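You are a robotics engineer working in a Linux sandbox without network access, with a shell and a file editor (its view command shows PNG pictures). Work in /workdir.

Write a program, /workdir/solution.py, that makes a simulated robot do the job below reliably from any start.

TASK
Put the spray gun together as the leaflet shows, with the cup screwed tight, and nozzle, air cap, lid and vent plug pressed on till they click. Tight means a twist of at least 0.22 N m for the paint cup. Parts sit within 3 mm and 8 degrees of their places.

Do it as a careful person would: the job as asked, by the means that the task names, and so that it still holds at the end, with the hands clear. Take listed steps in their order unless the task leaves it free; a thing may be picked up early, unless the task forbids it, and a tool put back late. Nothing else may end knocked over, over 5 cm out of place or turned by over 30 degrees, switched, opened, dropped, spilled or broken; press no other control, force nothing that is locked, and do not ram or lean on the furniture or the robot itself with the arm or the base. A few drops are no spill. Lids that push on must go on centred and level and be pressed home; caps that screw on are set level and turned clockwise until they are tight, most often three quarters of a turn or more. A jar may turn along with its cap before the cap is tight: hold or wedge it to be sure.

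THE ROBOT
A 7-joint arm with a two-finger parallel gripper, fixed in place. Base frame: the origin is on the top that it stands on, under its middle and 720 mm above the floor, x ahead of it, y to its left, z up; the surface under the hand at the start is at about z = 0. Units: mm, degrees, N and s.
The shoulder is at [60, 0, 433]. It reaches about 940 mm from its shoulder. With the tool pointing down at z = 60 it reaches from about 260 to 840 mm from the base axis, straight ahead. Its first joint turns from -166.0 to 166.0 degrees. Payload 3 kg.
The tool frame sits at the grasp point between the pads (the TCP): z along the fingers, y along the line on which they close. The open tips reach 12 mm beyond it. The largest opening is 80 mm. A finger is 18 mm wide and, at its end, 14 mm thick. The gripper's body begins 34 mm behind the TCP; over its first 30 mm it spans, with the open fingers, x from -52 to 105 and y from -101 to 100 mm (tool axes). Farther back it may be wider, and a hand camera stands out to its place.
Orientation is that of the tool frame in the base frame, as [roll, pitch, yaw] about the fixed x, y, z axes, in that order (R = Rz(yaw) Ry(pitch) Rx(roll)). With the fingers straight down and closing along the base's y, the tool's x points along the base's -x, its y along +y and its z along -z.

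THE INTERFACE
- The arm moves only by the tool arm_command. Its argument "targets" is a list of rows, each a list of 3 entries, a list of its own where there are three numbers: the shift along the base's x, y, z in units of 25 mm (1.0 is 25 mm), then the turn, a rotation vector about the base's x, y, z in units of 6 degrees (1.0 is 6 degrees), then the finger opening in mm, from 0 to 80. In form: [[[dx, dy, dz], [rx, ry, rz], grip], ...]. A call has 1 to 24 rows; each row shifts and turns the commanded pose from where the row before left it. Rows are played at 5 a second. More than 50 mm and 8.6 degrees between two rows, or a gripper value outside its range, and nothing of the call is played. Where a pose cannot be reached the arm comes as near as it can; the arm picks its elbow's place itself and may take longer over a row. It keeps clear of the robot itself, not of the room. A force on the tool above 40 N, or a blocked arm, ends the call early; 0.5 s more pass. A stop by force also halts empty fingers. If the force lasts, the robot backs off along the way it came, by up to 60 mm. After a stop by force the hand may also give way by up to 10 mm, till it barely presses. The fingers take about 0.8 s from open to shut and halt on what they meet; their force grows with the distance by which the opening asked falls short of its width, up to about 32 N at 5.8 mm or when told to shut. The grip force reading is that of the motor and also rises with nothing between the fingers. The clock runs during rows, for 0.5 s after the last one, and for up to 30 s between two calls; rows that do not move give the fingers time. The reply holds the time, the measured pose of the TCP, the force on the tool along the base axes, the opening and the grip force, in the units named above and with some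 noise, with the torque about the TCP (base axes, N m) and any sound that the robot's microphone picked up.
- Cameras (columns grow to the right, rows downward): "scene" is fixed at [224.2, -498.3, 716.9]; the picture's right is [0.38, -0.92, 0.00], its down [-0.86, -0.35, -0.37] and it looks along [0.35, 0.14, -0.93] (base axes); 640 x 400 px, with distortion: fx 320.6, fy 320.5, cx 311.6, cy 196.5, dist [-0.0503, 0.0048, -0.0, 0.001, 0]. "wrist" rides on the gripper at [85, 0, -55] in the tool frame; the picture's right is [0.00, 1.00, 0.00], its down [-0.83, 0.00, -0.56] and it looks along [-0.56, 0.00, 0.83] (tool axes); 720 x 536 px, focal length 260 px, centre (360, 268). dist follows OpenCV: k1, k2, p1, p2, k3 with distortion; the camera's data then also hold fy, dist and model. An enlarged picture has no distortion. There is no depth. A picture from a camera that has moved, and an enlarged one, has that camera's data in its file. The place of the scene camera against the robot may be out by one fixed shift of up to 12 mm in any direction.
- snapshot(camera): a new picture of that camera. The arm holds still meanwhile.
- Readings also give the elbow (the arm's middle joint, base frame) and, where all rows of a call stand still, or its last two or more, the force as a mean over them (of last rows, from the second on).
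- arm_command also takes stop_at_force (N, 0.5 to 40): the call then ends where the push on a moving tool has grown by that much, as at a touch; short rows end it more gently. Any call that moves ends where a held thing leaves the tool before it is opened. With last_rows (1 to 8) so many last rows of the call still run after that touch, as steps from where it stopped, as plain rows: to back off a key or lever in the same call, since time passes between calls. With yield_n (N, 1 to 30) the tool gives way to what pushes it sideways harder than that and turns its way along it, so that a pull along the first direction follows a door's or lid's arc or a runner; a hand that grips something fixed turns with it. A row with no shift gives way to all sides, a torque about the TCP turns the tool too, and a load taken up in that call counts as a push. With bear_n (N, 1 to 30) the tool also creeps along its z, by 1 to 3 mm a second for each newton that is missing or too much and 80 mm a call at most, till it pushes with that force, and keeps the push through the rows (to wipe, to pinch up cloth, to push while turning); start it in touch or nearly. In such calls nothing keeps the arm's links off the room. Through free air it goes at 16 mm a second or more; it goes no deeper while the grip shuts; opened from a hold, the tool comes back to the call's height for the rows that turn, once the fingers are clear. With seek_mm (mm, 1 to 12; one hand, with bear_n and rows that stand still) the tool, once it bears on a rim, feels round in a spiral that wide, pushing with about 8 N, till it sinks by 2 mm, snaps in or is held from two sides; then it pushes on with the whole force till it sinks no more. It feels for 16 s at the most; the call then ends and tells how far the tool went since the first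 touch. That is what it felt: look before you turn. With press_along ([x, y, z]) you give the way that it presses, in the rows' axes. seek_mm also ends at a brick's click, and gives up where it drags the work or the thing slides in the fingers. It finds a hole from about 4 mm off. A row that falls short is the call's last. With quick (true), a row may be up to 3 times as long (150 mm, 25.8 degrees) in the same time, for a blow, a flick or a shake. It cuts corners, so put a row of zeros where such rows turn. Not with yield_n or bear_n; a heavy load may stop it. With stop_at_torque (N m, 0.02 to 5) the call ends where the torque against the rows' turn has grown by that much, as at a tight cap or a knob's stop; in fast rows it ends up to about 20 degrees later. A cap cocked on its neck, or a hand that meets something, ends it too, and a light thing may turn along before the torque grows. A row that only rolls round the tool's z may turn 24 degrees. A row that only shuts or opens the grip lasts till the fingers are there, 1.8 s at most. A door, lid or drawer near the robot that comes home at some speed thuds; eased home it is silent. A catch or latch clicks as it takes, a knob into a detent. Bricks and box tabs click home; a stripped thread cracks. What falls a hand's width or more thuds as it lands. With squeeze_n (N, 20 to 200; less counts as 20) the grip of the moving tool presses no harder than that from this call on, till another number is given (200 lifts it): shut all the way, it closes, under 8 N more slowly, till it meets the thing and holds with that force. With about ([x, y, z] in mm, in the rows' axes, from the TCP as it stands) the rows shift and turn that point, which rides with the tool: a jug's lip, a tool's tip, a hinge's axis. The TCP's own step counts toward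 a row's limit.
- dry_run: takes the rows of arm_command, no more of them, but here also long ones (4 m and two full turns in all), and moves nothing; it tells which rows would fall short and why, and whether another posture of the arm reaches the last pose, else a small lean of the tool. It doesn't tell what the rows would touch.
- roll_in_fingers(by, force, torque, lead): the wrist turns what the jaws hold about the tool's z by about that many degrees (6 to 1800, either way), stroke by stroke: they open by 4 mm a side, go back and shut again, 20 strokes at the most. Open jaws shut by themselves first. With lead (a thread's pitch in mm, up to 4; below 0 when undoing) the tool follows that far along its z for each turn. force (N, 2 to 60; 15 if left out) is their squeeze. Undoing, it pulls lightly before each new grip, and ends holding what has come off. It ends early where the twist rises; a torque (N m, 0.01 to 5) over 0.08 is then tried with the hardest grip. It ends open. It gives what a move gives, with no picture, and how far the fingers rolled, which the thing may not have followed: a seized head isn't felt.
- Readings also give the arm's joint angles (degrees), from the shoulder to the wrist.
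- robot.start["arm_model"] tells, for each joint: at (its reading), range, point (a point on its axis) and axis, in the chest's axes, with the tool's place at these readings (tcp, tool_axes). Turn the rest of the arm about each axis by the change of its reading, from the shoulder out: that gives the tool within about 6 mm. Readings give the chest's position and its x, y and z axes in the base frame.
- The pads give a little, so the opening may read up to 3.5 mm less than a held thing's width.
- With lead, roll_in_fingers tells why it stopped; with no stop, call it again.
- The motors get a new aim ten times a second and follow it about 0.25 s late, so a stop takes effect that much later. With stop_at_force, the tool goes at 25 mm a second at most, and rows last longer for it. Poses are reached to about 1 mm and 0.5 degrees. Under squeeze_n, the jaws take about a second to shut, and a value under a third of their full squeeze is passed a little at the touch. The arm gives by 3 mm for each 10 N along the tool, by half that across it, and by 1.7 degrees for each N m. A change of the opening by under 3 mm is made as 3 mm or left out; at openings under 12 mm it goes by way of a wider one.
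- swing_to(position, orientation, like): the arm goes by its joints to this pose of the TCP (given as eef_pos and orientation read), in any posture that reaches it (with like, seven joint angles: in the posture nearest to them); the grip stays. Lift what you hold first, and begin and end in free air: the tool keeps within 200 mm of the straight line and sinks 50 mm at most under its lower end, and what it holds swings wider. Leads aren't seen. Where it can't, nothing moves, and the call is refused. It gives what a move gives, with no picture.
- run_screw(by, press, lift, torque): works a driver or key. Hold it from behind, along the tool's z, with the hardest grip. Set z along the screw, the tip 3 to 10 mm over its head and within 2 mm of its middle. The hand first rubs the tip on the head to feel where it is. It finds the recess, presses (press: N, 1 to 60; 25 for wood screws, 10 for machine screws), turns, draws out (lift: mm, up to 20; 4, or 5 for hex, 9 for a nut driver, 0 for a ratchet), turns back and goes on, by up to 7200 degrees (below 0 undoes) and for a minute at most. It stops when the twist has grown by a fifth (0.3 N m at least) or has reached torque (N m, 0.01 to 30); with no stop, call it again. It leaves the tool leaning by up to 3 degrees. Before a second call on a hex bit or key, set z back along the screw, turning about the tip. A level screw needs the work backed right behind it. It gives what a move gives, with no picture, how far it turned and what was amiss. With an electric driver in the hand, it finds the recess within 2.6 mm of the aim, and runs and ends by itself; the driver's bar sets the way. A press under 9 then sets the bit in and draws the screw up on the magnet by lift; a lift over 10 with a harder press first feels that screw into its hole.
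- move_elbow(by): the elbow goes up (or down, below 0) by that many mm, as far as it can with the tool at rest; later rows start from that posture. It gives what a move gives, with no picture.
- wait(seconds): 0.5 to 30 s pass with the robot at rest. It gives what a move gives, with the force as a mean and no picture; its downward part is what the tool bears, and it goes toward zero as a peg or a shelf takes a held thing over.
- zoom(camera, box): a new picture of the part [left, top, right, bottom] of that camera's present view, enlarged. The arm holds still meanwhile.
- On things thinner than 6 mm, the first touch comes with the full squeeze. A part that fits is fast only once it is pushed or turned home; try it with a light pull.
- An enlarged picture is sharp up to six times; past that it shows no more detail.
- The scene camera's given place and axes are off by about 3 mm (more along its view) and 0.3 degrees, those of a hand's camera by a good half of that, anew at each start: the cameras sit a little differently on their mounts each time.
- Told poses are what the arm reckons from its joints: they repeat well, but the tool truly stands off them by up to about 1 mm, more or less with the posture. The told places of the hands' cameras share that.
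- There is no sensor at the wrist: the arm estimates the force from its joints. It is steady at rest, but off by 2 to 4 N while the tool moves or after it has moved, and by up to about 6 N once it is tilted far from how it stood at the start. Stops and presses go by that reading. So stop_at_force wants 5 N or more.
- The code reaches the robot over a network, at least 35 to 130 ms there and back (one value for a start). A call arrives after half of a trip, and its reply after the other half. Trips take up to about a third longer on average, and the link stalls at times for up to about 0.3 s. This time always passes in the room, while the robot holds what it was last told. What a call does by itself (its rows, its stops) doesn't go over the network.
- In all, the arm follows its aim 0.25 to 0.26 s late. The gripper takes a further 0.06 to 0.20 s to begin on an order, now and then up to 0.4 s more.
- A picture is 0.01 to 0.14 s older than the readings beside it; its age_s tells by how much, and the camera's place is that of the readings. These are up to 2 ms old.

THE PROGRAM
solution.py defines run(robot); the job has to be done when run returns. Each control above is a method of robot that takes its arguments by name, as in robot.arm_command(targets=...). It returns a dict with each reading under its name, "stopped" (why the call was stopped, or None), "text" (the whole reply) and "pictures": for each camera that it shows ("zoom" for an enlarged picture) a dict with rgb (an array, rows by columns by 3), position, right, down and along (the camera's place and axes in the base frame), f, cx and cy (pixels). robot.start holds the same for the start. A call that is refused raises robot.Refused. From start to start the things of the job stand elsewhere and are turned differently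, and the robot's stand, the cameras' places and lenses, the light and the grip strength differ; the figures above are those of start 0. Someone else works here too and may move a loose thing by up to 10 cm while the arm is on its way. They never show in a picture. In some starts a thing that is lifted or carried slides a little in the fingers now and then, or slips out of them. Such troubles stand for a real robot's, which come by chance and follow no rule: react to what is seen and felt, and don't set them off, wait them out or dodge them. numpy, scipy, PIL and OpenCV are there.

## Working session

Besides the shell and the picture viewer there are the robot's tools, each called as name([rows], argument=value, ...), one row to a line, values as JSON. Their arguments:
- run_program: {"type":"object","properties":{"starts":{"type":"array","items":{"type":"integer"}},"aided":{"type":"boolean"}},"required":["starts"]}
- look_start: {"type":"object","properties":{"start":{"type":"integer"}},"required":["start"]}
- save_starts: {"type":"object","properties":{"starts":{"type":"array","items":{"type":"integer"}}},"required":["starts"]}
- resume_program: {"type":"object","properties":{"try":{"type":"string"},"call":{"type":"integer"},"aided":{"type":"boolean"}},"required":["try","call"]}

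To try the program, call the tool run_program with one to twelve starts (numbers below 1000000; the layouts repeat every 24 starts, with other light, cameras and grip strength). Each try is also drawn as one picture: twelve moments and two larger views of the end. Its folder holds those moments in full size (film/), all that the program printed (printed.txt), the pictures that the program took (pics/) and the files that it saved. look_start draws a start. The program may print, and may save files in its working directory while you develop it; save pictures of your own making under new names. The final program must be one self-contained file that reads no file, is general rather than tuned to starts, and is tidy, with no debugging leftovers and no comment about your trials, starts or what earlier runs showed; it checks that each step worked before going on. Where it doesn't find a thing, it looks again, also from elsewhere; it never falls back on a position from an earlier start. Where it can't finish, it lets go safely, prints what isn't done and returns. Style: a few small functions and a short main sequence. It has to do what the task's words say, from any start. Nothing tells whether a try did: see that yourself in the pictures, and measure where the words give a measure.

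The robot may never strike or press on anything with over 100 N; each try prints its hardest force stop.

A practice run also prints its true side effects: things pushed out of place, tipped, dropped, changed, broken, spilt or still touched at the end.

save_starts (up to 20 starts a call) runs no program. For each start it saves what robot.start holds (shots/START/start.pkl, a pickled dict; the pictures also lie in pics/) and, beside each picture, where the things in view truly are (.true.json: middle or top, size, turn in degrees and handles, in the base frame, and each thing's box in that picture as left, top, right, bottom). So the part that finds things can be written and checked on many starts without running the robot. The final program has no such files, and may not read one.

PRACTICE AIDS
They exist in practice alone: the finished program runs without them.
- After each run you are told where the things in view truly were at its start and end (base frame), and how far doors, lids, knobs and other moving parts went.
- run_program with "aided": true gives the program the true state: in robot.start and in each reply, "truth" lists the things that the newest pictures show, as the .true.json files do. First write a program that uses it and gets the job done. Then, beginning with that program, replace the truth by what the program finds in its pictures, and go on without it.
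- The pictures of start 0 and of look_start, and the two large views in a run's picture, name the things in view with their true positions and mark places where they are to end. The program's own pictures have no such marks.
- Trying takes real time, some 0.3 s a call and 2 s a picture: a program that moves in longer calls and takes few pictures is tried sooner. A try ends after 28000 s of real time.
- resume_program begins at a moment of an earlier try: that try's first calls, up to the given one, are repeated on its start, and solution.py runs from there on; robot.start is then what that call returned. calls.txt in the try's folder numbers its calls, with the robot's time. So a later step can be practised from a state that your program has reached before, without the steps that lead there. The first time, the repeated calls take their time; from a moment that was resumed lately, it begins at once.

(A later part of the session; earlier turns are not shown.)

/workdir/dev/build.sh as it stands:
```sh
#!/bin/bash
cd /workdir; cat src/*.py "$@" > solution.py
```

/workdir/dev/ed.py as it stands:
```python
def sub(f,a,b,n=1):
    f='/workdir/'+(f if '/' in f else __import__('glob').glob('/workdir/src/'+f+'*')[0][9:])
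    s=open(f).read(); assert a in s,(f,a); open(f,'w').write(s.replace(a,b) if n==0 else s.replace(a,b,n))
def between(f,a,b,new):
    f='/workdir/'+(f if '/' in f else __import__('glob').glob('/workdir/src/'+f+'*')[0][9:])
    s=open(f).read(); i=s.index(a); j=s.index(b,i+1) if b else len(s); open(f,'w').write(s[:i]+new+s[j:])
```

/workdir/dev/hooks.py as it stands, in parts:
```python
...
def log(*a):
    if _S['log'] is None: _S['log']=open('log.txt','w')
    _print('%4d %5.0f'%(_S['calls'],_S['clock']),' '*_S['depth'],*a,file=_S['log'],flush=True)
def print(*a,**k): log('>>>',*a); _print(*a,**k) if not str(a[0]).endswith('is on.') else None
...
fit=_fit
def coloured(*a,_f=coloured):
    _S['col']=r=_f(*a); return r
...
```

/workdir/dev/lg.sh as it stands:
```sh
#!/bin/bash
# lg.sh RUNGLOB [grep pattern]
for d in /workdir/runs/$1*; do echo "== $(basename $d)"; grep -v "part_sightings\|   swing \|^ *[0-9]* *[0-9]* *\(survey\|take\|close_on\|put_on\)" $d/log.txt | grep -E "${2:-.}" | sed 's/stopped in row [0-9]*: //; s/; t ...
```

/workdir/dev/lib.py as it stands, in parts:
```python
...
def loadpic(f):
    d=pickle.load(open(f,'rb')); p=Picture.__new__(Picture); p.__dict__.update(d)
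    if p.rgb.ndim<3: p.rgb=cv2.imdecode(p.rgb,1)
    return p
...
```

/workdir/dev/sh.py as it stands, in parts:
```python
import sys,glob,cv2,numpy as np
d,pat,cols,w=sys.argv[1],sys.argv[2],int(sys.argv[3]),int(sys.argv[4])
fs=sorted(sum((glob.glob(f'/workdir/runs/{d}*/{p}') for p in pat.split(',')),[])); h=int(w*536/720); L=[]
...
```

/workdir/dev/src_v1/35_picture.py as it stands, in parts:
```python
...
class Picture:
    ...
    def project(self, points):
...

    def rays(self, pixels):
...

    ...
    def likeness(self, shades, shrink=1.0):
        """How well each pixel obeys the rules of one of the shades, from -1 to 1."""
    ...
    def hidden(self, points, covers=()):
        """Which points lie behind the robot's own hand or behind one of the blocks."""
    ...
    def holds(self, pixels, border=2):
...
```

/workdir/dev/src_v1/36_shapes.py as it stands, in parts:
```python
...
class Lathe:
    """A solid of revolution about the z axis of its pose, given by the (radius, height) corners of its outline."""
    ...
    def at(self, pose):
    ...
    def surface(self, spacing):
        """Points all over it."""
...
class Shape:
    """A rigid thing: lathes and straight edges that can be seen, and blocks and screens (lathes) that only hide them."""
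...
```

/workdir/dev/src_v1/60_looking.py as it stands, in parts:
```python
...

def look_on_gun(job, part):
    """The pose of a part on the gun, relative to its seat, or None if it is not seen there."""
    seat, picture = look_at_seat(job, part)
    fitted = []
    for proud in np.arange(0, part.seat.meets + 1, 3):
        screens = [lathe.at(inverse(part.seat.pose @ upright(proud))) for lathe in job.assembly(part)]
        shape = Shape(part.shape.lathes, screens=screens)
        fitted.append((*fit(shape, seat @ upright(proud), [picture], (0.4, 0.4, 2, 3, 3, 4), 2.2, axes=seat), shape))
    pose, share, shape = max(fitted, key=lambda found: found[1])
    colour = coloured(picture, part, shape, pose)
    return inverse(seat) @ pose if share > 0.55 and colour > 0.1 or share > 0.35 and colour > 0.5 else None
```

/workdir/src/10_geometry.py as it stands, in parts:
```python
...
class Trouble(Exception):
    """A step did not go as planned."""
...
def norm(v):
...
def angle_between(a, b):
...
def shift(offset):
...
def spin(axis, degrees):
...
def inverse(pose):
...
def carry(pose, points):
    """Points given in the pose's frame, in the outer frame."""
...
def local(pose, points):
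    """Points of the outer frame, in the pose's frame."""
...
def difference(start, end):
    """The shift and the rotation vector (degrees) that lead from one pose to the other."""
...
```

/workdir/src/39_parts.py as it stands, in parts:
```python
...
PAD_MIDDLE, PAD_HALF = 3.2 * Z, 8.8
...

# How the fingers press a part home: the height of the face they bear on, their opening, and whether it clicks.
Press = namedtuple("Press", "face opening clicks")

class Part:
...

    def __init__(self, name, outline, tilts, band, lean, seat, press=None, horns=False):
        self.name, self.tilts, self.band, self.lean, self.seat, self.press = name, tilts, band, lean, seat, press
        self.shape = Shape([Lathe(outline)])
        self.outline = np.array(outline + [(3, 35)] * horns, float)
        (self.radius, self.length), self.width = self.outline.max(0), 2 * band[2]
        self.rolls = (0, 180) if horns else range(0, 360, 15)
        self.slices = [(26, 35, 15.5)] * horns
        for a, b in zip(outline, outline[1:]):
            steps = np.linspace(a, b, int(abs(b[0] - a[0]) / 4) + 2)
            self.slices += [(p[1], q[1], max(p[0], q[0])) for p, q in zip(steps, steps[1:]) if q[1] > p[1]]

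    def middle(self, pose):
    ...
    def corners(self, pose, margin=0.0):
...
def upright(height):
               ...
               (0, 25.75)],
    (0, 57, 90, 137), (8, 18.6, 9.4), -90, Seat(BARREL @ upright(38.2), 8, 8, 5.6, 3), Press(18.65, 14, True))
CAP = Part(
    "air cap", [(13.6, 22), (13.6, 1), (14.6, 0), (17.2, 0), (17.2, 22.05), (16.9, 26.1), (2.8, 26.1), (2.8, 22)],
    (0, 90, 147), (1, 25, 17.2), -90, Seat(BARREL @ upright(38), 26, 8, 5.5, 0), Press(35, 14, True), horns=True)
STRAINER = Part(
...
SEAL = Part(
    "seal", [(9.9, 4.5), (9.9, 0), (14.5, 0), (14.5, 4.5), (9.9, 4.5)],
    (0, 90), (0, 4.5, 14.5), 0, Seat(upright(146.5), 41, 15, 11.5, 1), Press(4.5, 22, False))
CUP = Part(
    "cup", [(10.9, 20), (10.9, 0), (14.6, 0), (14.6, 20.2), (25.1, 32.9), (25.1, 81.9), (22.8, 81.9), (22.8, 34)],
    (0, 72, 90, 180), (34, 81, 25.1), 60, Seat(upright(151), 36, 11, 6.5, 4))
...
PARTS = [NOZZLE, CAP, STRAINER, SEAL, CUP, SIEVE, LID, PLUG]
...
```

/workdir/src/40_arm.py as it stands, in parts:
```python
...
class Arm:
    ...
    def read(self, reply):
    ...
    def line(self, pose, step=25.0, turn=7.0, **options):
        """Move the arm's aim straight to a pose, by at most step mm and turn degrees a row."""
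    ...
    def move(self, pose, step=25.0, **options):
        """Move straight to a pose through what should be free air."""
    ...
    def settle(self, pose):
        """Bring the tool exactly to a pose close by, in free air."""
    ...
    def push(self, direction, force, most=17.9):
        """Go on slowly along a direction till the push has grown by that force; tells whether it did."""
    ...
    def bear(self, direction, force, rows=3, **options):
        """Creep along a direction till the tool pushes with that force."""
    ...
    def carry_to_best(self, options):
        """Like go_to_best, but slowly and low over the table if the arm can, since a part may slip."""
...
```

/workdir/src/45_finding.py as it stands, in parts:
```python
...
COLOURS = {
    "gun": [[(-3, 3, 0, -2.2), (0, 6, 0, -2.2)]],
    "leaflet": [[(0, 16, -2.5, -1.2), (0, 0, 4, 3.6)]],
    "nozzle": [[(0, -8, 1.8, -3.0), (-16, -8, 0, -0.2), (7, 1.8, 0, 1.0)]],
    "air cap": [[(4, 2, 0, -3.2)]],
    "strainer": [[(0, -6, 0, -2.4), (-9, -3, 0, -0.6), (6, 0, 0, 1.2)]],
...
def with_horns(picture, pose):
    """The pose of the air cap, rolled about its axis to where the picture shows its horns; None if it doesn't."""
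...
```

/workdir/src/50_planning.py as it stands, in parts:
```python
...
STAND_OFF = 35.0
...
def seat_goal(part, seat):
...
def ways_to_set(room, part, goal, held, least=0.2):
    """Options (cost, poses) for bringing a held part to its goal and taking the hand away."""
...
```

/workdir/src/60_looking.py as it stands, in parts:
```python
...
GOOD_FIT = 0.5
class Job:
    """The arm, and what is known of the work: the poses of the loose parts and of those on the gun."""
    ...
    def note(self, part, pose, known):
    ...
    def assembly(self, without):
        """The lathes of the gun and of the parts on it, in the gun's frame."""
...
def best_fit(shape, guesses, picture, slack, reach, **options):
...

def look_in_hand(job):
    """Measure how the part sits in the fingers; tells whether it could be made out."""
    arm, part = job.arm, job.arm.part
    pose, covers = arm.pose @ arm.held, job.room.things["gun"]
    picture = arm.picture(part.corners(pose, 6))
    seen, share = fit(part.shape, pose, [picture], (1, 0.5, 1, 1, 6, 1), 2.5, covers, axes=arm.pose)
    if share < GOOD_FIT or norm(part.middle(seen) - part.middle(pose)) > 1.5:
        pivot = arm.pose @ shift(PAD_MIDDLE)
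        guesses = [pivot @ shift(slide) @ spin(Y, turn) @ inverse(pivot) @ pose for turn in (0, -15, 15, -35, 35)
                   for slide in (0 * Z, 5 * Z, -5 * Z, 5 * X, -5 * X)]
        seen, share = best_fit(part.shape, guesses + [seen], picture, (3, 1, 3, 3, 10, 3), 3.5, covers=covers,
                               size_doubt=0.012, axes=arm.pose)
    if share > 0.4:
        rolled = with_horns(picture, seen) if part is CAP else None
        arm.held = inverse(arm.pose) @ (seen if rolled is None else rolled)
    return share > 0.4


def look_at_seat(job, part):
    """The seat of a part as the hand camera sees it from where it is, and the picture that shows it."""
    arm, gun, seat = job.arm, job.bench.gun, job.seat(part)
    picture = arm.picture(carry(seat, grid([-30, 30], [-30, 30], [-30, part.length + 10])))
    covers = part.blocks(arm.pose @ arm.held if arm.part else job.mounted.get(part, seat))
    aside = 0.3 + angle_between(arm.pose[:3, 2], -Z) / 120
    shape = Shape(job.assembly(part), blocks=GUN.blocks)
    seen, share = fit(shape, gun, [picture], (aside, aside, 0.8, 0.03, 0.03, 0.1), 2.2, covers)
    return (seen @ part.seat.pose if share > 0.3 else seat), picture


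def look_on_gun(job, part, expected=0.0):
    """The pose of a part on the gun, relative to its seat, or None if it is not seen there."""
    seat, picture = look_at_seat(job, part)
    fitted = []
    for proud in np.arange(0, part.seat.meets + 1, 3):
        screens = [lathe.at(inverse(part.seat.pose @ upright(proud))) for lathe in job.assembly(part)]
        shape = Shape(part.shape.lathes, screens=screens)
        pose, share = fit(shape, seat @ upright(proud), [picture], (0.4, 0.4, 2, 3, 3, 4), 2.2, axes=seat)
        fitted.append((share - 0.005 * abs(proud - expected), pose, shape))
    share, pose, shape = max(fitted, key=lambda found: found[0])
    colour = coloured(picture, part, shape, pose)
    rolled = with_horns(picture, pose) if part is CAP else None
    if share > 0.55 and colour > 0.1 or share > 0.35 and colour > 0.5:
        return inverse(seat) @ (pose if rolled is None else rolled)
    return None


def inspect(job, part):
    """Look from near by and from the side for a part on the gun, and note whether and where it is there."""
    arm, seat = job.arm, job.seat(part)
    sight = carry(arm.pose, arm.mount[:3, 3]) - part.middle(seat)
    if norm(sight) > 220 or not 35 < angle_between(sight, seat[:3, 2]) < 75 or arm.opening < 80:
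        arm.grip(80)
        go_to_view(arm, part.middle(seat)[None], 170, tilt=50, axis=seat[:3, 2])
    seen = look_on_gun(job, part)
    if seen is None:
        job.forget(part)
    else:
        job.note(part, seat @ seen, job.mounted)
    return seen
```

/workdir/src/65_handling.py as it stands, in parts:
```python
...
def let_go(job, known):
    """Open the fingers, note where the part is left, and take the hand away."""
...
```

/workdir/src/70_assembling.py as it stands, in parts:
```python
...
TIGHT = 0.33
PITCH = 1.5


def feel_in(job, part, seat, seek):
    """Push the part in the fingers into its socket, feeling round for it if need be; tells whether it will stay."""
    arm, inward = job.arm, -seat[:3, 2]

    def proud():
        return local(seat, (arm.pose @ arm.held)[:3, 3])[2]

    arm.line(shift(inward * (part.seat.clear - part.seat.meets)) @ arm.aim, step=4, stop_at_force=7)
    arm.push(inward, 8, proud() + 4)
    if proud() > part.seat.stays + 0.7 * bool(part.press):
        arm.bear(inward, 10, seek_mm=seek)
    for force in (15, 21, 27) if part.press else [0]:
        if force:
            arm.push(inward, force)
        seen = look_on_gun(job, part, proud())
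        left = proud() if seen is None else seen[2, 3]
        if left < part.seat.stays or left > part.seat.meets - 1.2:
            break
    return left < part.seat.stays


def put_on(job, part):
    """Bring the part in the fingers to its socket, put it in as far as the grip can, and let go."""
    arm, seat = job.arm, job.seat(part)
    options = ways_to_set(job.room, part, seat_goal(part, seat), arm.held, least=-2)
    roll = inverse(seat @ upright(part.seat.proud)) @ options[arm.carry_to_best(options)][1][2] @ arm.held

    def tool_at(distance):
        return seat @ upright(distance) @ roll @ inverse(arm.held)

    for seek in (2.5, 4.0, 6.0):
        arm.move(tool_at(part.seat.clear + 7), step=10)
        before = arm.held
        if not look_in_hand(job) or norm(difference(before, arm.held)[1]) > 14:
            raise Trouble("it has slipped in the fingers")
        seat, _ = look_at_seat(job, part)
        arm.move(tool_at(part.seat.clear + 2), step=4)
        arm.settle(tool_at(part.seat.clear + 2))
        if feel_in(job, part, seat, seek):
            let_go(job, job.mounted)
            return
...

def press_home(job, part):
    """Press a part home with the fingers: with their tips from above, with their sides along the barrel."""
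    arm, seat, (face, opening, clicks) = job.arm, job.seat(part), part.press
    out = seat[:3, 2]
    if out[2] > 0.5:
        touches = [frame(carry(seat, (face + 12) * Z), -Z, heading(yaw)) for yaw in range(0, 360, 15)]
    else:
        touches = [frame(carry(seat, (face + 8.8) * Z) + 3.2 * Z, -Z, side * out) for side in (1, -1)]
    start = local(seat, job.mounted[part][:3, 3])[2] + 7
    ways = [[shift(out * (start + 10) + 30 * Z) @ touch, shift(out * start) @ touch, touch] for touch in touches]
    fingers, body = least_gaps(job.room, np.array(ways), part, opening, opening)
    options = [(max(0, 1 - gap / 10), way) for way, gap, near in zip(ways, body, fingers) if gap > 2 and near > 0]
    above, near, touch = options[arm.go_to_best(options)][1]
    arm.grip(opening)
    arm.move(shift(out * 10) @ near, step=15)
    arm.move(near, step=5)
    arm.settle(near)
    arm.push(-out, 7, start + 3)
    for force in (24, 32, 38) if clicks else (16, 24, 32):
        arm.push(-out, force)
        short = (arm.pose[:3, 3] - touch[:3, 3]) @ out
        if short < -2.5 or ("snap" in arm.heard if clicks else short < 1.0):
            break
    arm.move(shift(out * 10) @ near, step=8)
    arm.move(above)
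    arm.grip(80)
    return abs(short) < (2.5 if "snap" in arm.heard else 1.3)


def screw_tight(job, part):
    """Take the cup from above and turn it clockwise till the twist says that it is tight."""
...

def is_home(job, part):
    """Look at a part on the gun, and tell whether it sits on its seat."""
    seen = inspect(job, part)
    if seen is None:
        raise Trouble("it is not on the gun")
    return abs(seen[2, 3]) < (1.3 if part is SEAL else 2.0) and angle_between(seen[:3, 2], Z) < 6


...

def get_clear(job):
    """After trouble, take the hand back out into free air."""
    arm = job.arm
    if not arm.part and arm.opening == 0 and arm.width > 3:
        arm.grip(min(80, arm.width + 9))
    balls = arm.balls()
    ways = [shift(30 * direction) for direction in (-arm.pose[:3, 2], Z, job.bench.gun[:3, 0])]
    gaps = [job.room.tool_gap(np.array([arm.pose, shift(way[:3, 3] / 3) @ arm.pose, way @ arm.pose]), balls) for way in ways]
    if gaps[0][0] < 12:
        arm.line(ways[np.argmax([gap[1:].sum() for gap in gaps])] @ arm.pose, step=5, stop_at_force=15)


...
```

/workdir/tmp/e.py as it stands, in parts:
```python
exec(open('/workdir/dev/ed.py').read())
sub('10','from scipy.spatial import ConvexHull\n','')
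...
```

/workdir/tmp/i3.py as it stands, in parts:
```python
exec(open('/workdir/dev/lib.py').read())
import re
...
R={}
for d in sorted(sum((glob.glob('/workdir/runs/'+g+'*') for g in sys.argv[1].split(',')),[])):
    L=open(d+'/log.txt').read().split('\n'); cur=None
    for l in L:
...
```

```bash
cd /workdir; rm -rf dev/src_v2; cp -r src dev/src_v2; cat > tmp/e1.py <<'EOF'
exec(open('/workdir/dev/ed.py').read())
between('60','def look_in_hand(job):','def look_at_seat','''def slipped_poses(arm):
    """Where the part in the hand may be if it has slid or turned between the pads."""
    pivot = arm.pose @ shift(PAD_MIDDLE)
    return [pivot @ shift(slide) @ spin(Y, turn) @ shift(-PAD_MIDDLE) @ arm.held
            for turn in (0, -15, 15, -35, 35) for slide in (0 * Z, 5 * Z, -5 * Z, 5 * X, -5 * X)]


def look_in_hand(job):
    """Measure how the part sits in the fingers; tells whether it could be made out."""
    arm, part = job.arm, job.arm.part
    pose = arm.pose @ arm.held
    picture = arm.picture(part.corners(pose, 6))
    options = dict(covers=job.room.things["gun"], size_doubt=0.1 / part.radius, axes=arm.pose)
    seen, share = fit(part.shape, pose, [picture], (1, 0.5, 1, 1, 6, 1), 2.5, **options)
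    if share < GOOD_FIT or norm(part.middle(seen) - part.middle(pose)) > 1.5:
        seen, share = best_fit(part.shape, slipped_poses(arm) + [seen], picture, (3, 1, 3, 3, 10, 3), 3.5, **options)
    if share > 0.4:
        rolled = with_horns(picture, seen) if part is CAP else None
        arm.held = inverse(arm.pose) @ (seen if rolled is None else rolled)
    return share > 0.4


''')
between('60','def look_on_gun(','def inspect','''def look_on_gun(job, part):
    """The pose of a part on the gun, relative to its seat, or None if it is not seen there."""
    arm = job.arm
    seat, picture = look_at_seat(job, part)
    expected = local(seat, (arm.pose @ arm.held)[:3, 3])[2] if arm.part else 0.0

    def fitted(guess, doubt, *arguments, **options):
        screens = [lathe.at(inverse(guess) @ seat @ inverse(part.seat.pose)) for lathe in job.assembly(part)]
        shape = Shape(part.shape.lathes, screens=screens)
        pose, share = fit(shape, guess, [picture], *arguments, **options)
        return share - doubt, pose, shape

    found = [fitted(seat @ upright(proud), 0.005 * abs(proud - expected), (0.4, 0.4, 2, 3, 3, 4), 2.2, axes=seat)
             for proud in np.arange(0, part.seat.meets + 1, 3)]
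    if arm.part:
        found += [fitted(guess, 0.06, (3, 1, 3, 3, 10, 3), 3.5, size_doubt=0.1 / part.radius, axes=arm.pose)
                  for guess in slipped_poses(arm)]
    share, pose, shape = max(found, key=lambda candidate: candidate[0])
    colour = coloured(picture, part, shape, pose)
    rolled = with_horns(picture, pose) if part is CAP else None
    if share > 0.55 and colour > 0.1 or share > 0.35 and (colour > 0.5 or arm.part):
        return inverse(seat) @ (pose if rolled is None else rolled)
    return None


''')
between('70','def feel_in','def press_home','''def feel_in(job, part, seat, seek):
    """Push the part in the fingers into its socket, feeling round for it if need be; tells whether it will stay."""
    arm, inward = job.arm, -seat[:3, 2]

    def proud():
        return local(seat, (arm.pose @ arm.held)[:3, 3])[2]

    arm.line(shift(inward * (part.seat.clear - part.seat.meets)) @ arm.aim, step=4, stop_at_force=7)
    arm.push(inward, 8, proud() + 4)
    if seek and proud() > part.seat.stays + 0.7 * bool(part.press):
        arm.bear(inward, 10, seek_mm=seek)
    for force in (15, 21, 27) if part.press else [0]:
        if force:
            arm.push(inward, force)
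        seen = look_on_gun(job, part)
        if seen is None or norm(seen[:2, 3]) > 2.5 or angle_between(seen[:3, 2], Z) > 12:
            return False
        if seen[2, 3] < part.seat.stays and proud() < part.seat.stays + 1:
            return True
        if seen[2, 3] > part.seat.meets - 1.2:
            return False
    return False


def put_on(job, part):
    """Bring the part in the fingers to its socket, put it in as far as the grip can, and let go."""
    arm, seat = job.arm, job.seat(part)
    options = ways_to_set(job.room, part, seat_goal(part, seat), arm.held, least=-2)
    roll = inverse(seat @ upright(part.seat.proud)) @ options[arm.carry_to_best(options)][1][2] @ arm.held

    def tool_at(distance, aside=0.0):
        return shift(aside * np.cross(seat[:3, 2], arm.pose[:3, 1])) @ seat @ upright(distance) @ roll @ inverse(arm.held)

    for aside, seek in STRAIGHT_TRIES if part.clicks else FEELING_TRIES:
        arm.move(tool_at(part.seat.clear + 7), step=10)
        before = arm.held
        if not look_in_hand(job) or norm(difference(before, arm.held)[1]) > 14:
            raise Trouble("it has slipped in the fingers")
        seat, _ = look_at_seat(job, part)
        arm.move(tool_at(part.seat.clear + 2, aside), step=4)
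        arm.settle(tool_at(part.seat.clear + 2, aside))
        if feel_in(job, part, seat, seek):
            let_go(job, job.mounted)
            return
        arm.move(shift(seat[:3, 2] * (part.seat.clear + 4 - local(seat, (arm.pose @ arm.held)[:3, 3])[2])) @ arm.pose, step=5)
    arm.move(tool_at(part.seat.clear + STAND_OFF), step=10)
    raise Trouble("it does not go into its socket")


''')
sub('70','PITCH = 1.5\n','''PITCH = 1.5

# The tries at a socket: how far to aim aside, and how widely to feel round. Parts that click would tip while feeling.
STRAIGHT_TRIES = [(0, 0), (1.8, 0), (-1.8, 0), (0, 3)]
FEELING_TRIES = [(0, 2.5), (0, 4), (0, 6)]
''')
sub('70','job.seat(part), part.press\n','job.seat(part), part.press\n')
sub('70','(face, opening, clicks) =','(face, opening) =')
sub('70','(24, 32, 38) if clicks else','(24, 32, 38) if part.clicks else')
sub('70','("snap" in arm.heard if clicks else short < 1.0)','("snap" in arm.heard if part.clicks else short < 1.0)')
between('70','def is_home','def get_clear','''def is_home(job, part, within):
    """Look at a part on the gun, and tell whether it sits on its seat."""
    seen = inspect(job, part)
    if seen is None:
        raise Trouble("it is not on the gun")
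    return abs(seen[2, 3]) < within and angle_between(seen[:3, 2], Z) < 6


def make_fast(job, part):
    """Press or screw a part that is on the gun home, and see that it is."""
    home = is_home(job, part, 0.8 if part.press else 2.0)
    if not home or part is CUP or part.clicks and "snap" not in job.arm.heard:
        fast = screw_tight(job, part) if part is CUP else part.press and press_home(job, part)
        if not is_home(job, part, 1.3 if part is SEAL else 2.0) or not fast:
            raise Trouble("it is not home")
    job.note(part, job.seat(part), job.mounted)


''')
sub('39','''# How the fingers press a part home: the height of the face they bear on, their opening, and whether it clicks.
Press = namedtuple("Press", "face opening clicks")''','''# How the fingers press a part home: the height of the face they bear on, and their opening.
Press = namedtuple("Press", "face opening")''')
sub('39','seat, press=None, horns=False):','seat, press=None, clicks=False, horns=False):')
sub('39','        self.shape = Shape([Lathe(outline)])','        self.shape, self.clicks = Shape([Lathe(outline)]), clicks')
sub('39',', True))','), clicks=True)',0)
sub('39',', True), horns','), clicks=True, horns')
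sub('39','Press(4.5, 22, False)','Press(4.5, 22)')
EOF
python3 tmp/e1.py; grep -n "Press(" src/39_parts.py; dev/build.sh dev/hooks.py; python3 -c "import solution"
```

```text
82:    (0, 57, 90, 137), (8, 18.6, 9.4), -90, Seat(BARREL @ upright(38.2), 8, 8, 5.6, 3), Press(18.65, 14), clicks=True)
85:    (0, 90, 147), (1, 25, 17.2), -90, Seat(BARREL @ upright(38), 26, 8, 5.5, 0), Press(35, 14), clicks=True, horns=True)
91:    (0, 90), (0, 4.5, 14.5), 0, Seat(upright(146.5), 41, 15, 11.5, 1), Press(4.5, 22))
101:    (0, 127, 180), (0, 10, 28.4), 0, Seat(upright(225), 23, 11, 5.5, 0), Press(36.1, 3), clicks=True)
104:    (0, 58, 90, 180), (8, 19.8, 7.9), 45, Seat(upright(253.1), 8, 8, 5.0, 3), Press(19.8, 3), clicks=True)
```

```bash
cd /workdir; export OMP_NUM_THREADS=1 OPENBLAS_NUM_THREADS=1; cat > tmp/g1.py <<'EOF'
exec(open('/workdir/dev/lib.py').read())
import re,types
NAMES={p.name.replace(' ',''):p for p in PARTS}; FN={p.name:p for p in PARTS}
for d in sorted(sum((glob.glob('/workdir/runs/'+g+'*') for g in sys.argv[1].split(',')),[])):
    for l in open(d+'/log.txt'):
        m=re.search(r'look_in_hand .* (v\d+_hand\S+)',l)
        if m: hp=loadpic(d+'/'+m.group(1)+'.pkl')
        m=re.search(r'look_on_gun (None|\[.*?\]) (\S+).*HELD tilt (\S+) (\[.*?\])? (v\d+_on(\S+))',l)
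        if not m or len(sys.argv)>2 and not re.search(sys.argv[2],l): continue
        part=NAMES[m.group(6)]; p=loadpic(d+'/'+m.group(5)+'.pkl')
        job=Job.__new__(Job); job.bench=types.SimpleNamespace(gun=p.gun); job.mounted={FN[k]:v for k,v in p.mounted.items()}
        job.arm=types.SimpleNamespace(part=part,pose=p.tool,held=inverse(hp.tool)@hp.items[0])
        look_at_seat=lambda job,part:(p.items[1]@part.seat.pose,p)
        F=[]; f0=globals().setdefault('f0',fit)
        def fit(*a,**k): r=f0(*a,**k); F.append(r[1]); return r
        t=time.time(); r=look_on_gun(job,part)
        print(d[14:].replace('start',''),part.name,'old',m.group(1),m.group(2),'T',m.group(4),'new',None if r is None else (r[:3,3].round(1),round(float(angle_between(r[:3,2],Z)),1)),'%.2f %.2f %.1fs'%(max(F[:-25]),max(F[-25:]),time.time()-t),flush=True)
EOF
python3 tmp/g1.py 027_start1,027_start7 | sed 's/array//; s/  */ /g'
```

```text
027_1 nozzle old [ 0.03 -0.03 3.91] 0.77 T [ 4.7 -0.96 0. ] new (([ 0. , -0. , 3.9]), 0.2) 0.77 0.76 0.6s
027_1 air cap old [-0.14 0.05 0.31] 0.78 T [ 0.98 -0.25 0. ] new (([-0.1, 0. , 0.3]), 0.5) 0.78 0.79 0.9s
027_1 strainer old [ 0.1 0.01 -0.86] 0.73 T [-0.09 -0.4 0.05] new (([ 0.1, 0. , -0.9]), 0.4) 0.73 0.77 0.5s
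027_1 seal old [0.21 0.34 7.2 ] 0.68 T [0.61 0.31 7.25] new (([0.2, 0.3, 7.2]), 0.6) 0.68 0.69 0.7s
027_1 cup old [-0.17 -0.13 4.25] 0.59 T [ 1.32 -0.39 4.05] new (([-0.2, -0.1, 4.2]), 0.4) 0.59 0.60 1.5s
027_1 sieve old [-0.1 0.01 0.06] 0.79 T [ 1.32 -0.39 0.1 ] new (([-0.1, 0. , 0.1]), 0.2) 0.79 0.79 1.3s
027_1 lid old [ 0.47 -0.02 4.75] 0.74 T [1.31 2.43 3.95] new (([ 0.5, -0. , 4.8]), 8.6) 0.74 0.74 1.5s
027_1 vent plug old [-0.05 0.08 0.97] 0.65 T [-2.92 -1.82 6. ] new (([-1.6, -0.8, 8.6]), 23.5) 0.65 0.78 0.6s
027_7 nozzle old [ 0.02 -0.02 3.72] 0.76 T [ 3.52 -0.28 0. ] new (([ 0. , -0. , 3.7]), 0.4) 0.76 0.75 0.5s
027_7 air cap old [ 0.02 0.06 -0.26] 0.81 T [ 0.1 -0.28 0. ] new (([ 0. , 0.1, -0.3]), 0.2) 0.81 0.80 1.0s
027_7 strainer old [ 0.01 0.02 -0.98] 0.80 T [-0.4 0.8 0.05] new (([ 0., 0., -1.]), 2.4) 0.80 0.78 0.6s
027_7 seal old [0.17 0.22 8.03] 0.69 T [-4.4 0.81 14.25] new (([0.2, 0.2, 8. ]), 2.1) 0.69 0.73 0.7s
027_7 cup old None 0.32 T [ 1.6 1.8 12.05] new (([ 2.6, 1.6, 12.2]), 1.3) 0.32 0.62 1.4s
027_7 cup old [-0.08 -0.17 5.7 ] 0.60 T [-0.4 -1.2 6.05] new (([-0.1, -0.2, 5.7]), 0.9) 0.60 0.58 1.2s
027_7 sieve old [-0.35 0.55 0.88] 0.82 T [-0.4 0.8 0.1] new (([-0.4, 0.5, 0.9]), 0.3) 0.82 0.83 1.2s
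027_7 lid old [0.02 0.03 0.67] 0.82 T [-0.4 -0.2 -0.05] new (([0. , 0. , 0.7]), 0.4) 0.82 0.82 1.2s
027_7 vent plug old [0.04 0.05 2.04] 0.98 T [ 0.6 -0.2 2. ] new (([0., 0., 2.]), 0.8) 0.98 0.99 0.5s
```

```bash
cd /workdir; dev/lg.sh 027_start7 '.' 200 | grep -v "identify" | awk '/strainer is on/{f=1} /cup is on/{f=0} f' | head -60; python3 dev/sh.py 027_start7 'v*onseal*,v*seatseal*' 3 420
```

```text
 193 258 >>> The strainer is on.
 193 258 choose_taking seal direct c7.0 lean 30 tilt 30 open 12 held [9.1 0. 12.96] at [-248. -56. 20.] 4.7s
 193 258 REFUSED [45.4 15.3 20.5 133.8 15.4 13.3 -40.1] [298.3 527.9 266.9] {'position': array([133.48, 863.06, 663.31]), 'like': array([80.83, 37.6 , 5.67, 54.82, 20.76, 30.9 , -61.15]), 'orientation
 201 271 best_sighting v032_closeseal 0.3s
 201 271 >>> Trouble with the seal: it is no longer where it was.
 201 271 get_clear
 205 276 choose_taking seal direct c6.5 lean -30 tilt 30 open 12 held [-9.1 -0. 12.96] at [-248. -55. 20.] 2.6s
 208 282 look_before_taking [-0.23 -1.09 0.02 0.19 -0.09 0.01] 0.54 err [0.03 -2.01 -4.73] v034_preseal 0.1s
 222 296 look_in_hand True [0.53 0.51 1.23 2.02 26.57 0.72] 0.44 0.71 w 27.6 err [0.24 -1.03 -5.88] v035_handseal 0.6s
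 223 300 carry 14 top 238 [64. 24. 3. 118. -5. 35. -185.] off [-0. 0. 0. -0. -0. 0. 0.]
 226 302 look_in_hand True [-0.05 0.44 0.08 -0.09 -0.01 0. ] 0.74 w 27.6 err [0.45 -3.4 -4.34] v036_handseal 0.1s
 228 303 look_at_seat [0.22 0.85 0.01] 0.74 v037_seatseal 0.4s
 234 313 . {'stop_at_force': 8} at [-8.4 1.61 171.8 ] F [-0.2 0.9 1.3] w 27.6 FSTOP []
 235 316 . {'stop_at_force': 15} at [-8.4 1.31 170.7 ] F [0.2 0.9 0.4] w 27.3 FSTOP []
 237 316 look_at_seat [0.24 0.79 0.18] 0.79 v038_seatseal 0.4s
 237 316 look_on_gun [0.17 0.22 8.03] 0.69 col 0.64 HELD tilt 2.1 [-4.4 0.81 14.25] v039_onseal 0.7s
 237 316 feel_in True 0.7s
 242 322 look_at_seat [0.21 0.75 0.09] 0.79 0.3s
 242 322 look_on_gun [0.08 -0.03 1. ] 0.71 col 0.48 tilt 1.3 [-2.4 0.8 11.25] v040_onseal 0.6s
 242 322 >>> The seal is on.
 242 322 choose_taking cup direct c4.1 lean 90 tilt 0 open 12 held [49.44 0. 3.2 ] at [96. -94. 25.] 1.3s
 246 332 look_before_taking [0.32 -0.93 -0.01 -0.04 0.12 0.27] 0.75 err [0.02 0.33 1.05] v041_precup 0.1s
 260 346 look_in_hand True [0.47 0.07 0.39 -0. 0.06 0.13] 0.67 w 48.6 err [-0.3 0.29 0.52] v042_handcup 0.1s
 260 346 SWING with part
 266 362 look_in_hand True [0.83 -0.23 0.9 -0.1 -0.36 -0.07] 0.65 w 48.3 err [0.21 0.66 -0.35] v043_handcup 0.1s
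 268 363 look_at_seat [-0.42 0.01 0.24] 0.48 v044_seatcup 0.5s
 274 370 . {'stop_at_force': 7} at [1.09 -3.4 218.6 ] F [-0.5 -1. 0.5] w 48.3 FSTOP []
 275 371 . {'stop_at_force': 8} at [1.09 -3.4 218.6 ] F [-0.5 -1.3 0.9] w 48.3 FSTOP []
 276 389 . {'bear_n': 10, 'seek_mm': 2.5} at [3.2 -1.6 214.2] F [-2.51 -5.1 7.6 ] w 48.3 ['went: [1.7, -2.1, -4.1]']
 278 389 look_at_seat [-0.15 -0.13 -0.37] 0.48 v045_seatcup 0.5s
 278 389 look_on_gun None 0.32 col 0.68 HELD tilt 2.2 [1.6 1.8 12.05] v046_oncup 0.9s
 278 389 feel_in False 0.9s
 282 393 look_in_hand True [-0.1 0.01 -0.22 -0.1 0.2 -0.09] 0.66 w 48.3 err [0.28 0.71 0.43] v047_handcup 0.1s
 284 394 look_at_seat [-0.03 0.38 0.21] 0.45 v048_seatcup 0.5s
 291 404 . {'stop_at_force': 8} at [1.99 -2.8 210.2 ] F [-1.1 -1. 1.1] w 48.3 FSTOP []
 292 412 . {'bear_n': 10, 'seek_mm': 4.0} at [0.69 -4.2 208.3 ] F [0.4 -1.4 1. ] w 48.3 SANK ['went: [-1.2, 1.2, -2.0]']
 294 413 look_at_seat [-0.24 -0.14 -0.33] 0.60 v049_seatcup 0.5s
 294 413 look_on_gun [-0.08 -0.17 5.7 ] 0.60 col 0.64 HELD tilt 0.9 [-0.4 -1.2 6.05] v050_oncup 0.9s
 294 413 feel_in True 0.9s
 301 423 look_at_seat [-0.04 0.92 -0.12] 0.70 0.4s
 301 423 look_on_gun [0.11 0.02 5.83] 0.72 col 0.65 tilt 0.8 [-0.4 -0.2 6.05] v051_oncup 0.7s
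 301 423 screw_tight cup
 305 432 . {'bear_n': 5} at [-1. -1.4 228.8] F [2.2 0.9 4.6] w 49.8 []
 306 477 . roll_in_fingers {'by': 720, 'force': 30, 'torque': 0.33, 'lead': 1.5} at [-0.6 0. 229.1] F [1. -0.2 0.3] w 74.7 ['fingers rolled: 720.0', 'strokes: 5']
 307 533 . roll_in_fingers {'by': 720, 'force': 30, 'torque': 0.33, 'lead': 1.5} at [-0.7 0.5 229.4] F [-0.9 0.8 0.6] w 74.7 ['fingers rolled: 720.0', 'strokes: 6']
 308 590 . roll_in_fingers {'by': 720, 'force': 30, 'torque': 0.33, 'lead': 1.5} at [-0.5 0.3 227. ] F [1.1 0.4 0.7] w 74.7 ['fingers rolled: 720.0', 'strokes: 6']
 309 648 . roll_in_fingers {'by': 720, 'force': 30, 'torque': 0.33, 'lead': 1.5} at [-0.2 -0.7 225. ] F [0.4 0.1 0.1] w 75.3 ['fingers rolled: 720.0', 'strokes: 6']
 310 677 . roll_in_fingers {'by': 720, 'force': 30, 'torque': 0.33, 'lead': 1.5} at [-0.9 -0.1 225.1] F [0.6 0.8 0.4] w 74.7 the twist at the wrist rose to the torque asked for ['fingers rolled: 206.0
 315 682 look_at_seat [-0.11 -0.4 -0.55] 0.79 0.3s
 315 682 look_on_gun [-0.06 -0. -0.14] 0.70 col 0.74 tilt 0.8 [-0.4 -0.2 0.05] v052_oncup 0.6s
4
```

View /workdir/tmp/a.png

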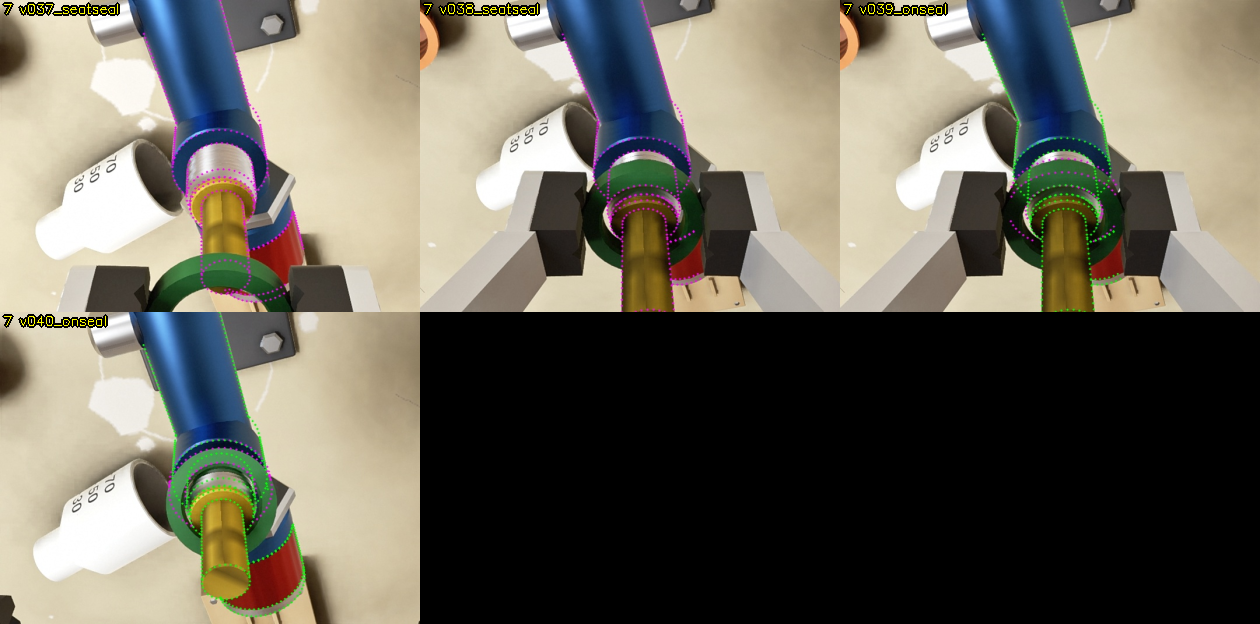

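```bash
cd /workdir; python3 dev/sh.py 027_start7 'v032*,v034*,v035*,v036*' 2 560; cat dev/truthtab.py | head -5 | cut -c1-600
```

```text
4
TRUTH={0: {'tcp': [402.5, -270.9, 417.8], 'O': [451.3, -296.5, 0.0], 'a': 180.0, 'T': {'paint strainer': ([429.0, -421.0, 19.0], -170.0, 0), 'cup seal': ([756.0, -261.0, 21.0], -162.0, 0), 'cup sieve': ([350.0, -178.0, 16.0], 41.0, 0), 'fluid nozzle': ([237.0, -277.0, 28.0], -90.0, 90), 'air cap': ([161.0, -278.0, 35.0], 0.0, 90), 'paint cup': ([479.0, -192.0, 24.0], -36.0, 90), 'cup lid': ([88.0, -389.0, 18.0], -118.0, 0), 'vent plug': ([508.0, -394.0, 8.0], -63.0, 90), 'spray gun leaflet': ([399.0, -564.0, 133.0], 178.0, 0)}}, 1: {'tcp': [400.2, 345.5, 413.4], 'O': [457.4, 109.2, 0.0], 'a': 
```

View /workdir/tmp/a.png

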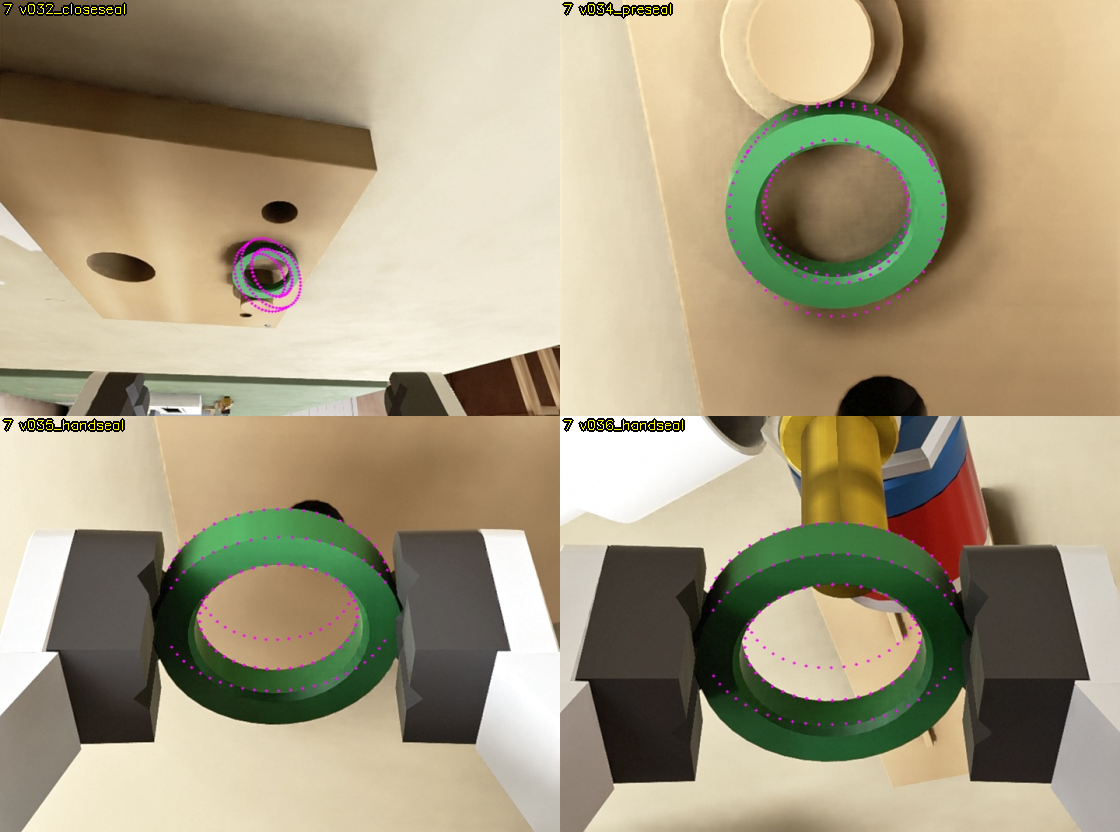

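```bash
cd /workdir; export OMP_NUM_THREADS=1 OPENBLAS_NUM_THREADS=1; cat > tmp/ov.py <<'EOF'
def overlap(picture, part, pose, covers=()):
    distance = norm(part.middle(pose) - picture.eye)
    step = part.size / 20
    shrink = max(1.0, picture.f * step / distance)
    seen = picture.likeness(COLOURS[part.name], shrink) > 0
    pixels = picture.project(carry(pose, part.shape.lathes[0].surface(0.7 * step)))
    columns, rows = ((pixels[picture.holds(pixels)] + 0.5) / shrink).astype(int).T
    inside = np.zeros(seen.shape, np.uint8)
    inside[np.minimum(rows, len(seen) - 1), np.minimum(columns, seen.shape[1] - 1)] = 1
    inside = cv2.morphologyEx(inside, cv2.MORPH_CLOSE, np.ones((3, 3), np.uint8))
    rows, columns = np.nonzero(cv2.dilate(inside, np.ones((13, 13), np.uint8)))
    free = ~picture.hidden(picture.eye + distance * picture.rays((np.column_stack([columns, rows]) + 0.5) * shrink - 0.5), covers)
    inside, seen = inside[rows, columns][free] > 0, seen[rows, columns][free]
    return (inside & seen).sum() / max((inside | seen).sum(), 1)
for p in PARTS: p.size=0.75*np.hypot(p.radius,p.length/2)
EOF
cat > tmp/g2.py <<'EOF'
exec(open('/workdir/dev/lib.py').read()); exec(open('/workdir/tmp/ov.py').read())
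import re
NAMES={p.name.replace(' ',''):p for p in PARTS}
R={}
for d in sorted(sum((glob.glob('/workdir/runs/'+g+'*') for g in sys.argv[1].split(',')),[])):
    for f in sorted(glob.glob(d+'/v*_pre*.pkl')+glob.glob(d+'/v*_hand*.pkl')):
        m=re.search(r'_(pre|hand)(\w+)\.pkl',f); part=NAMES[m.group(2)]; p=loadpic(f)
        t=time.time(); o=overlap(p,part,p.items[0]); t=time.time()-t
        s=fit(part.shape,p.items[0],[p],(.1,.1,.1,.1,.1,.1),1)[1]
        R.setdefault((part.name,m.group(1)),[]).append('%s:%d/%d'%(d[-1],100*o,100*s))
for k in sorted(R): print(k,' '.join(R[k]))
print(t)
EOF
python3 tmp/g2.py 027
```

```text
('air cap', 'hand') 0:14/82 0:14/82 1:15/81 1:15/81 4:14/85 4:14/85 6:27/81 6:28/82 7:17/84 7:17/83 9:16/85 9:17/84
('air cap', 'pre') 0:82/74 0:35/86 1:38/86 4:36/86 6:44/85 7:38/83 9:37/85
('cup', 'hand') 0:82/61 0:22/47 1:76/62 1:46/64 4:27/54 4:26/62 6:89/62 6:16/58 7:77/67 7:54/65 7:50/65 9:79/39 9:83/67 9:27/63
('cup', 'pre') 0:90/72 1:91/67 4:56/67 6:95/76 6:90/77 7:88/75 9:90/69 9:91/70
('lid', 'hand') 0:86/76 0:86/77 1:86/70 1:91/75 4:71/77 4:71/81 6:86/83 6:79/84 7:86/80 7:82/82 9:69/77 9:77/80
('lid', 'pre') 0:92/81 1:93/83 4:86/86 6:93/85 7:93/85 9:91/85
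('nozzle', 'hand') 0:71/75 0:76/71 1:59/77 1:74/77 4:73/74 4:78/75 6:74/75 6:76/73 7:74/77 7:78/76 9:70/75 9:76/74
('nozzle', 'pre') 0:73/79 1:67/76 4:71/83 6:67/81 7:74/82 9:67/81
('seal', 'hand') 0:87/65 0:86/65 1:87/54 1:89/62 4:91/65 4:91/65 6:91/67 6:90/65 7:61/70 7:60/74 9:89/64 9:88/65
('seal', 'pre') 0:89/79 1:89/78 4:90/78 6:90/80 7:83/54 9:91/78
('sieve', 'hand') 0:91/76 0:90/78 1:93/68 1:94/73 4:91/78 4:88/80 6:90/79 6:88/80 7:91/78 7:94/80 9:94/75 9:95/74
('sieve', 'pre') 0:73/86 1:94/84 4:66/87 6:85/85 7:86/89 9:95/82
('strainer', 'hand') 0:90/79 0:87/82 1:79/58 1:51/77 4:71/82 4:78/89 6:70/78 6:68/77 7:70/83 7:78/76 7:47/71 9:33/80 9:35/84
('strainer', 'pre') 0:88/81 1:85/81 4:93/89 6:86/81 7:75/54 7:92/78 9:73/83
('vent plug', 'hand') 0:75/38 0:83/81 0:79/59 1:94/83 1:93/82 4:97/90 4:84/90 6:89/91 6:85/84 6:86/86 6:95/90 6:87/89 7:98/87 7:97/86 7:94/80 9:94/73 9:86/86 9:85/91
('vent plug', 'pre') 0:95/81 0:92/79 0:94/82 1:95/84 1:96/83 4:90/92 4:97/84 6:72/70 6:89/82 6:88/84 6:94/79 6:90/88 7:94/78 7:95/87 7:94/87 9:91/84 9:96/85
0.008805990219116211
```

```bash
cd /workdir; export OMP_NUM_THREADS=1 OPENBLAS_NUM_THREADS=1; python3 tmp/i3.py 022,026,027 | grep "seal\|^nozzle\|^air\|^strainer\|^vent"
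```

```text
022_3 seal      view  51 handerr(sight)   1.0 size  -0.1 seaterr a   0.3 size  -0.1 mis a  -0.9 ->  -1.0 seek a   0.1
022_5 seal      view  50 handerr(sight)   1.4 size  -0.9 seaterr a  -0.0 size   0.3 mis a  -1.2 ->  -0.1 
022_8 seal      view  52 handerr(sight)   0.8 size   0.7 seaterr a   1.4 size   0.7 mis a   0.3 ->   0.4 seek a  -0.4
026_0 seal      view  49 handerr(sight)   1.2 size   0.2 seaterr a   0.2 size  -0.2 mis a  -1.2 ->  -1.5 seek a   0.1
026_6 seal      view  51 handerr(sight)   0.7 size  -0.4 seaterr a   0.0 size  -0.1 mis a  -0.7 ->  -0.5 seek a   0.1
027_0 seal      view  51 handerr(sight)   0.7 size   0.5 seaterr a   0.2 size  -0.8 mis a  -0.8 ->  -2.0 
027_1 seal      view  54 handerr(sight)  -0.4 size  -0.0 seaterr a   0.0 size   0.2 mis a   0.3 ->   0.5 seek a  -1.1
027_4 seal      view  50 handerr(sight)  -0.4 size   0.1 seaterr a  -1.3 size  -0.1 mis a  -0.8 ->  -1.0 seek a  -0.5
027_6 seal      view  51 handerr(sight)   0.3 size  -0.1 seaterr a  -0.9 size  -0.4 mis a  -1.3 ->  -1.6 seek a   0.6
027_7 seal      view  51 handerr(sight)   5.2 size   0.3 seaterr a   2.5 size  -0.1 mis a  -0.7 ->  -1.0 
027_9 seal      view  56 handerr(sight)   1.0 size  -0.0 seaterr a  -0.0 size   0.7 mis a  -1.3 ->  -0.7 
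nozzle [-0.59 -0.27 -0.78 -0.47 -0.5  -0.19] [0.65 0.63 0.56 0.52 0.29 0.32]
air cap [-0.15  0.4  -0.2   0.36 -0.94 -0.05] [0.44 0.44 0.43 0.39 0.38 0.18]
strainer [-1.18 -1.89 -1.08 -1.8   0.88  0.09] [0.88 0.98 0.57 0.83 0.89 0.42]
seal [-0.76 -0.78 -0.77 -0.78  0.02 -0.  ] [0.55 0.5  0.8  0.79 0.42 0.43]
vent plug [ 0.73  0.46  0.47  0.2   0.37 -0.26] [0.82 0.99 0.91 1.15 1.22 0.24]
```

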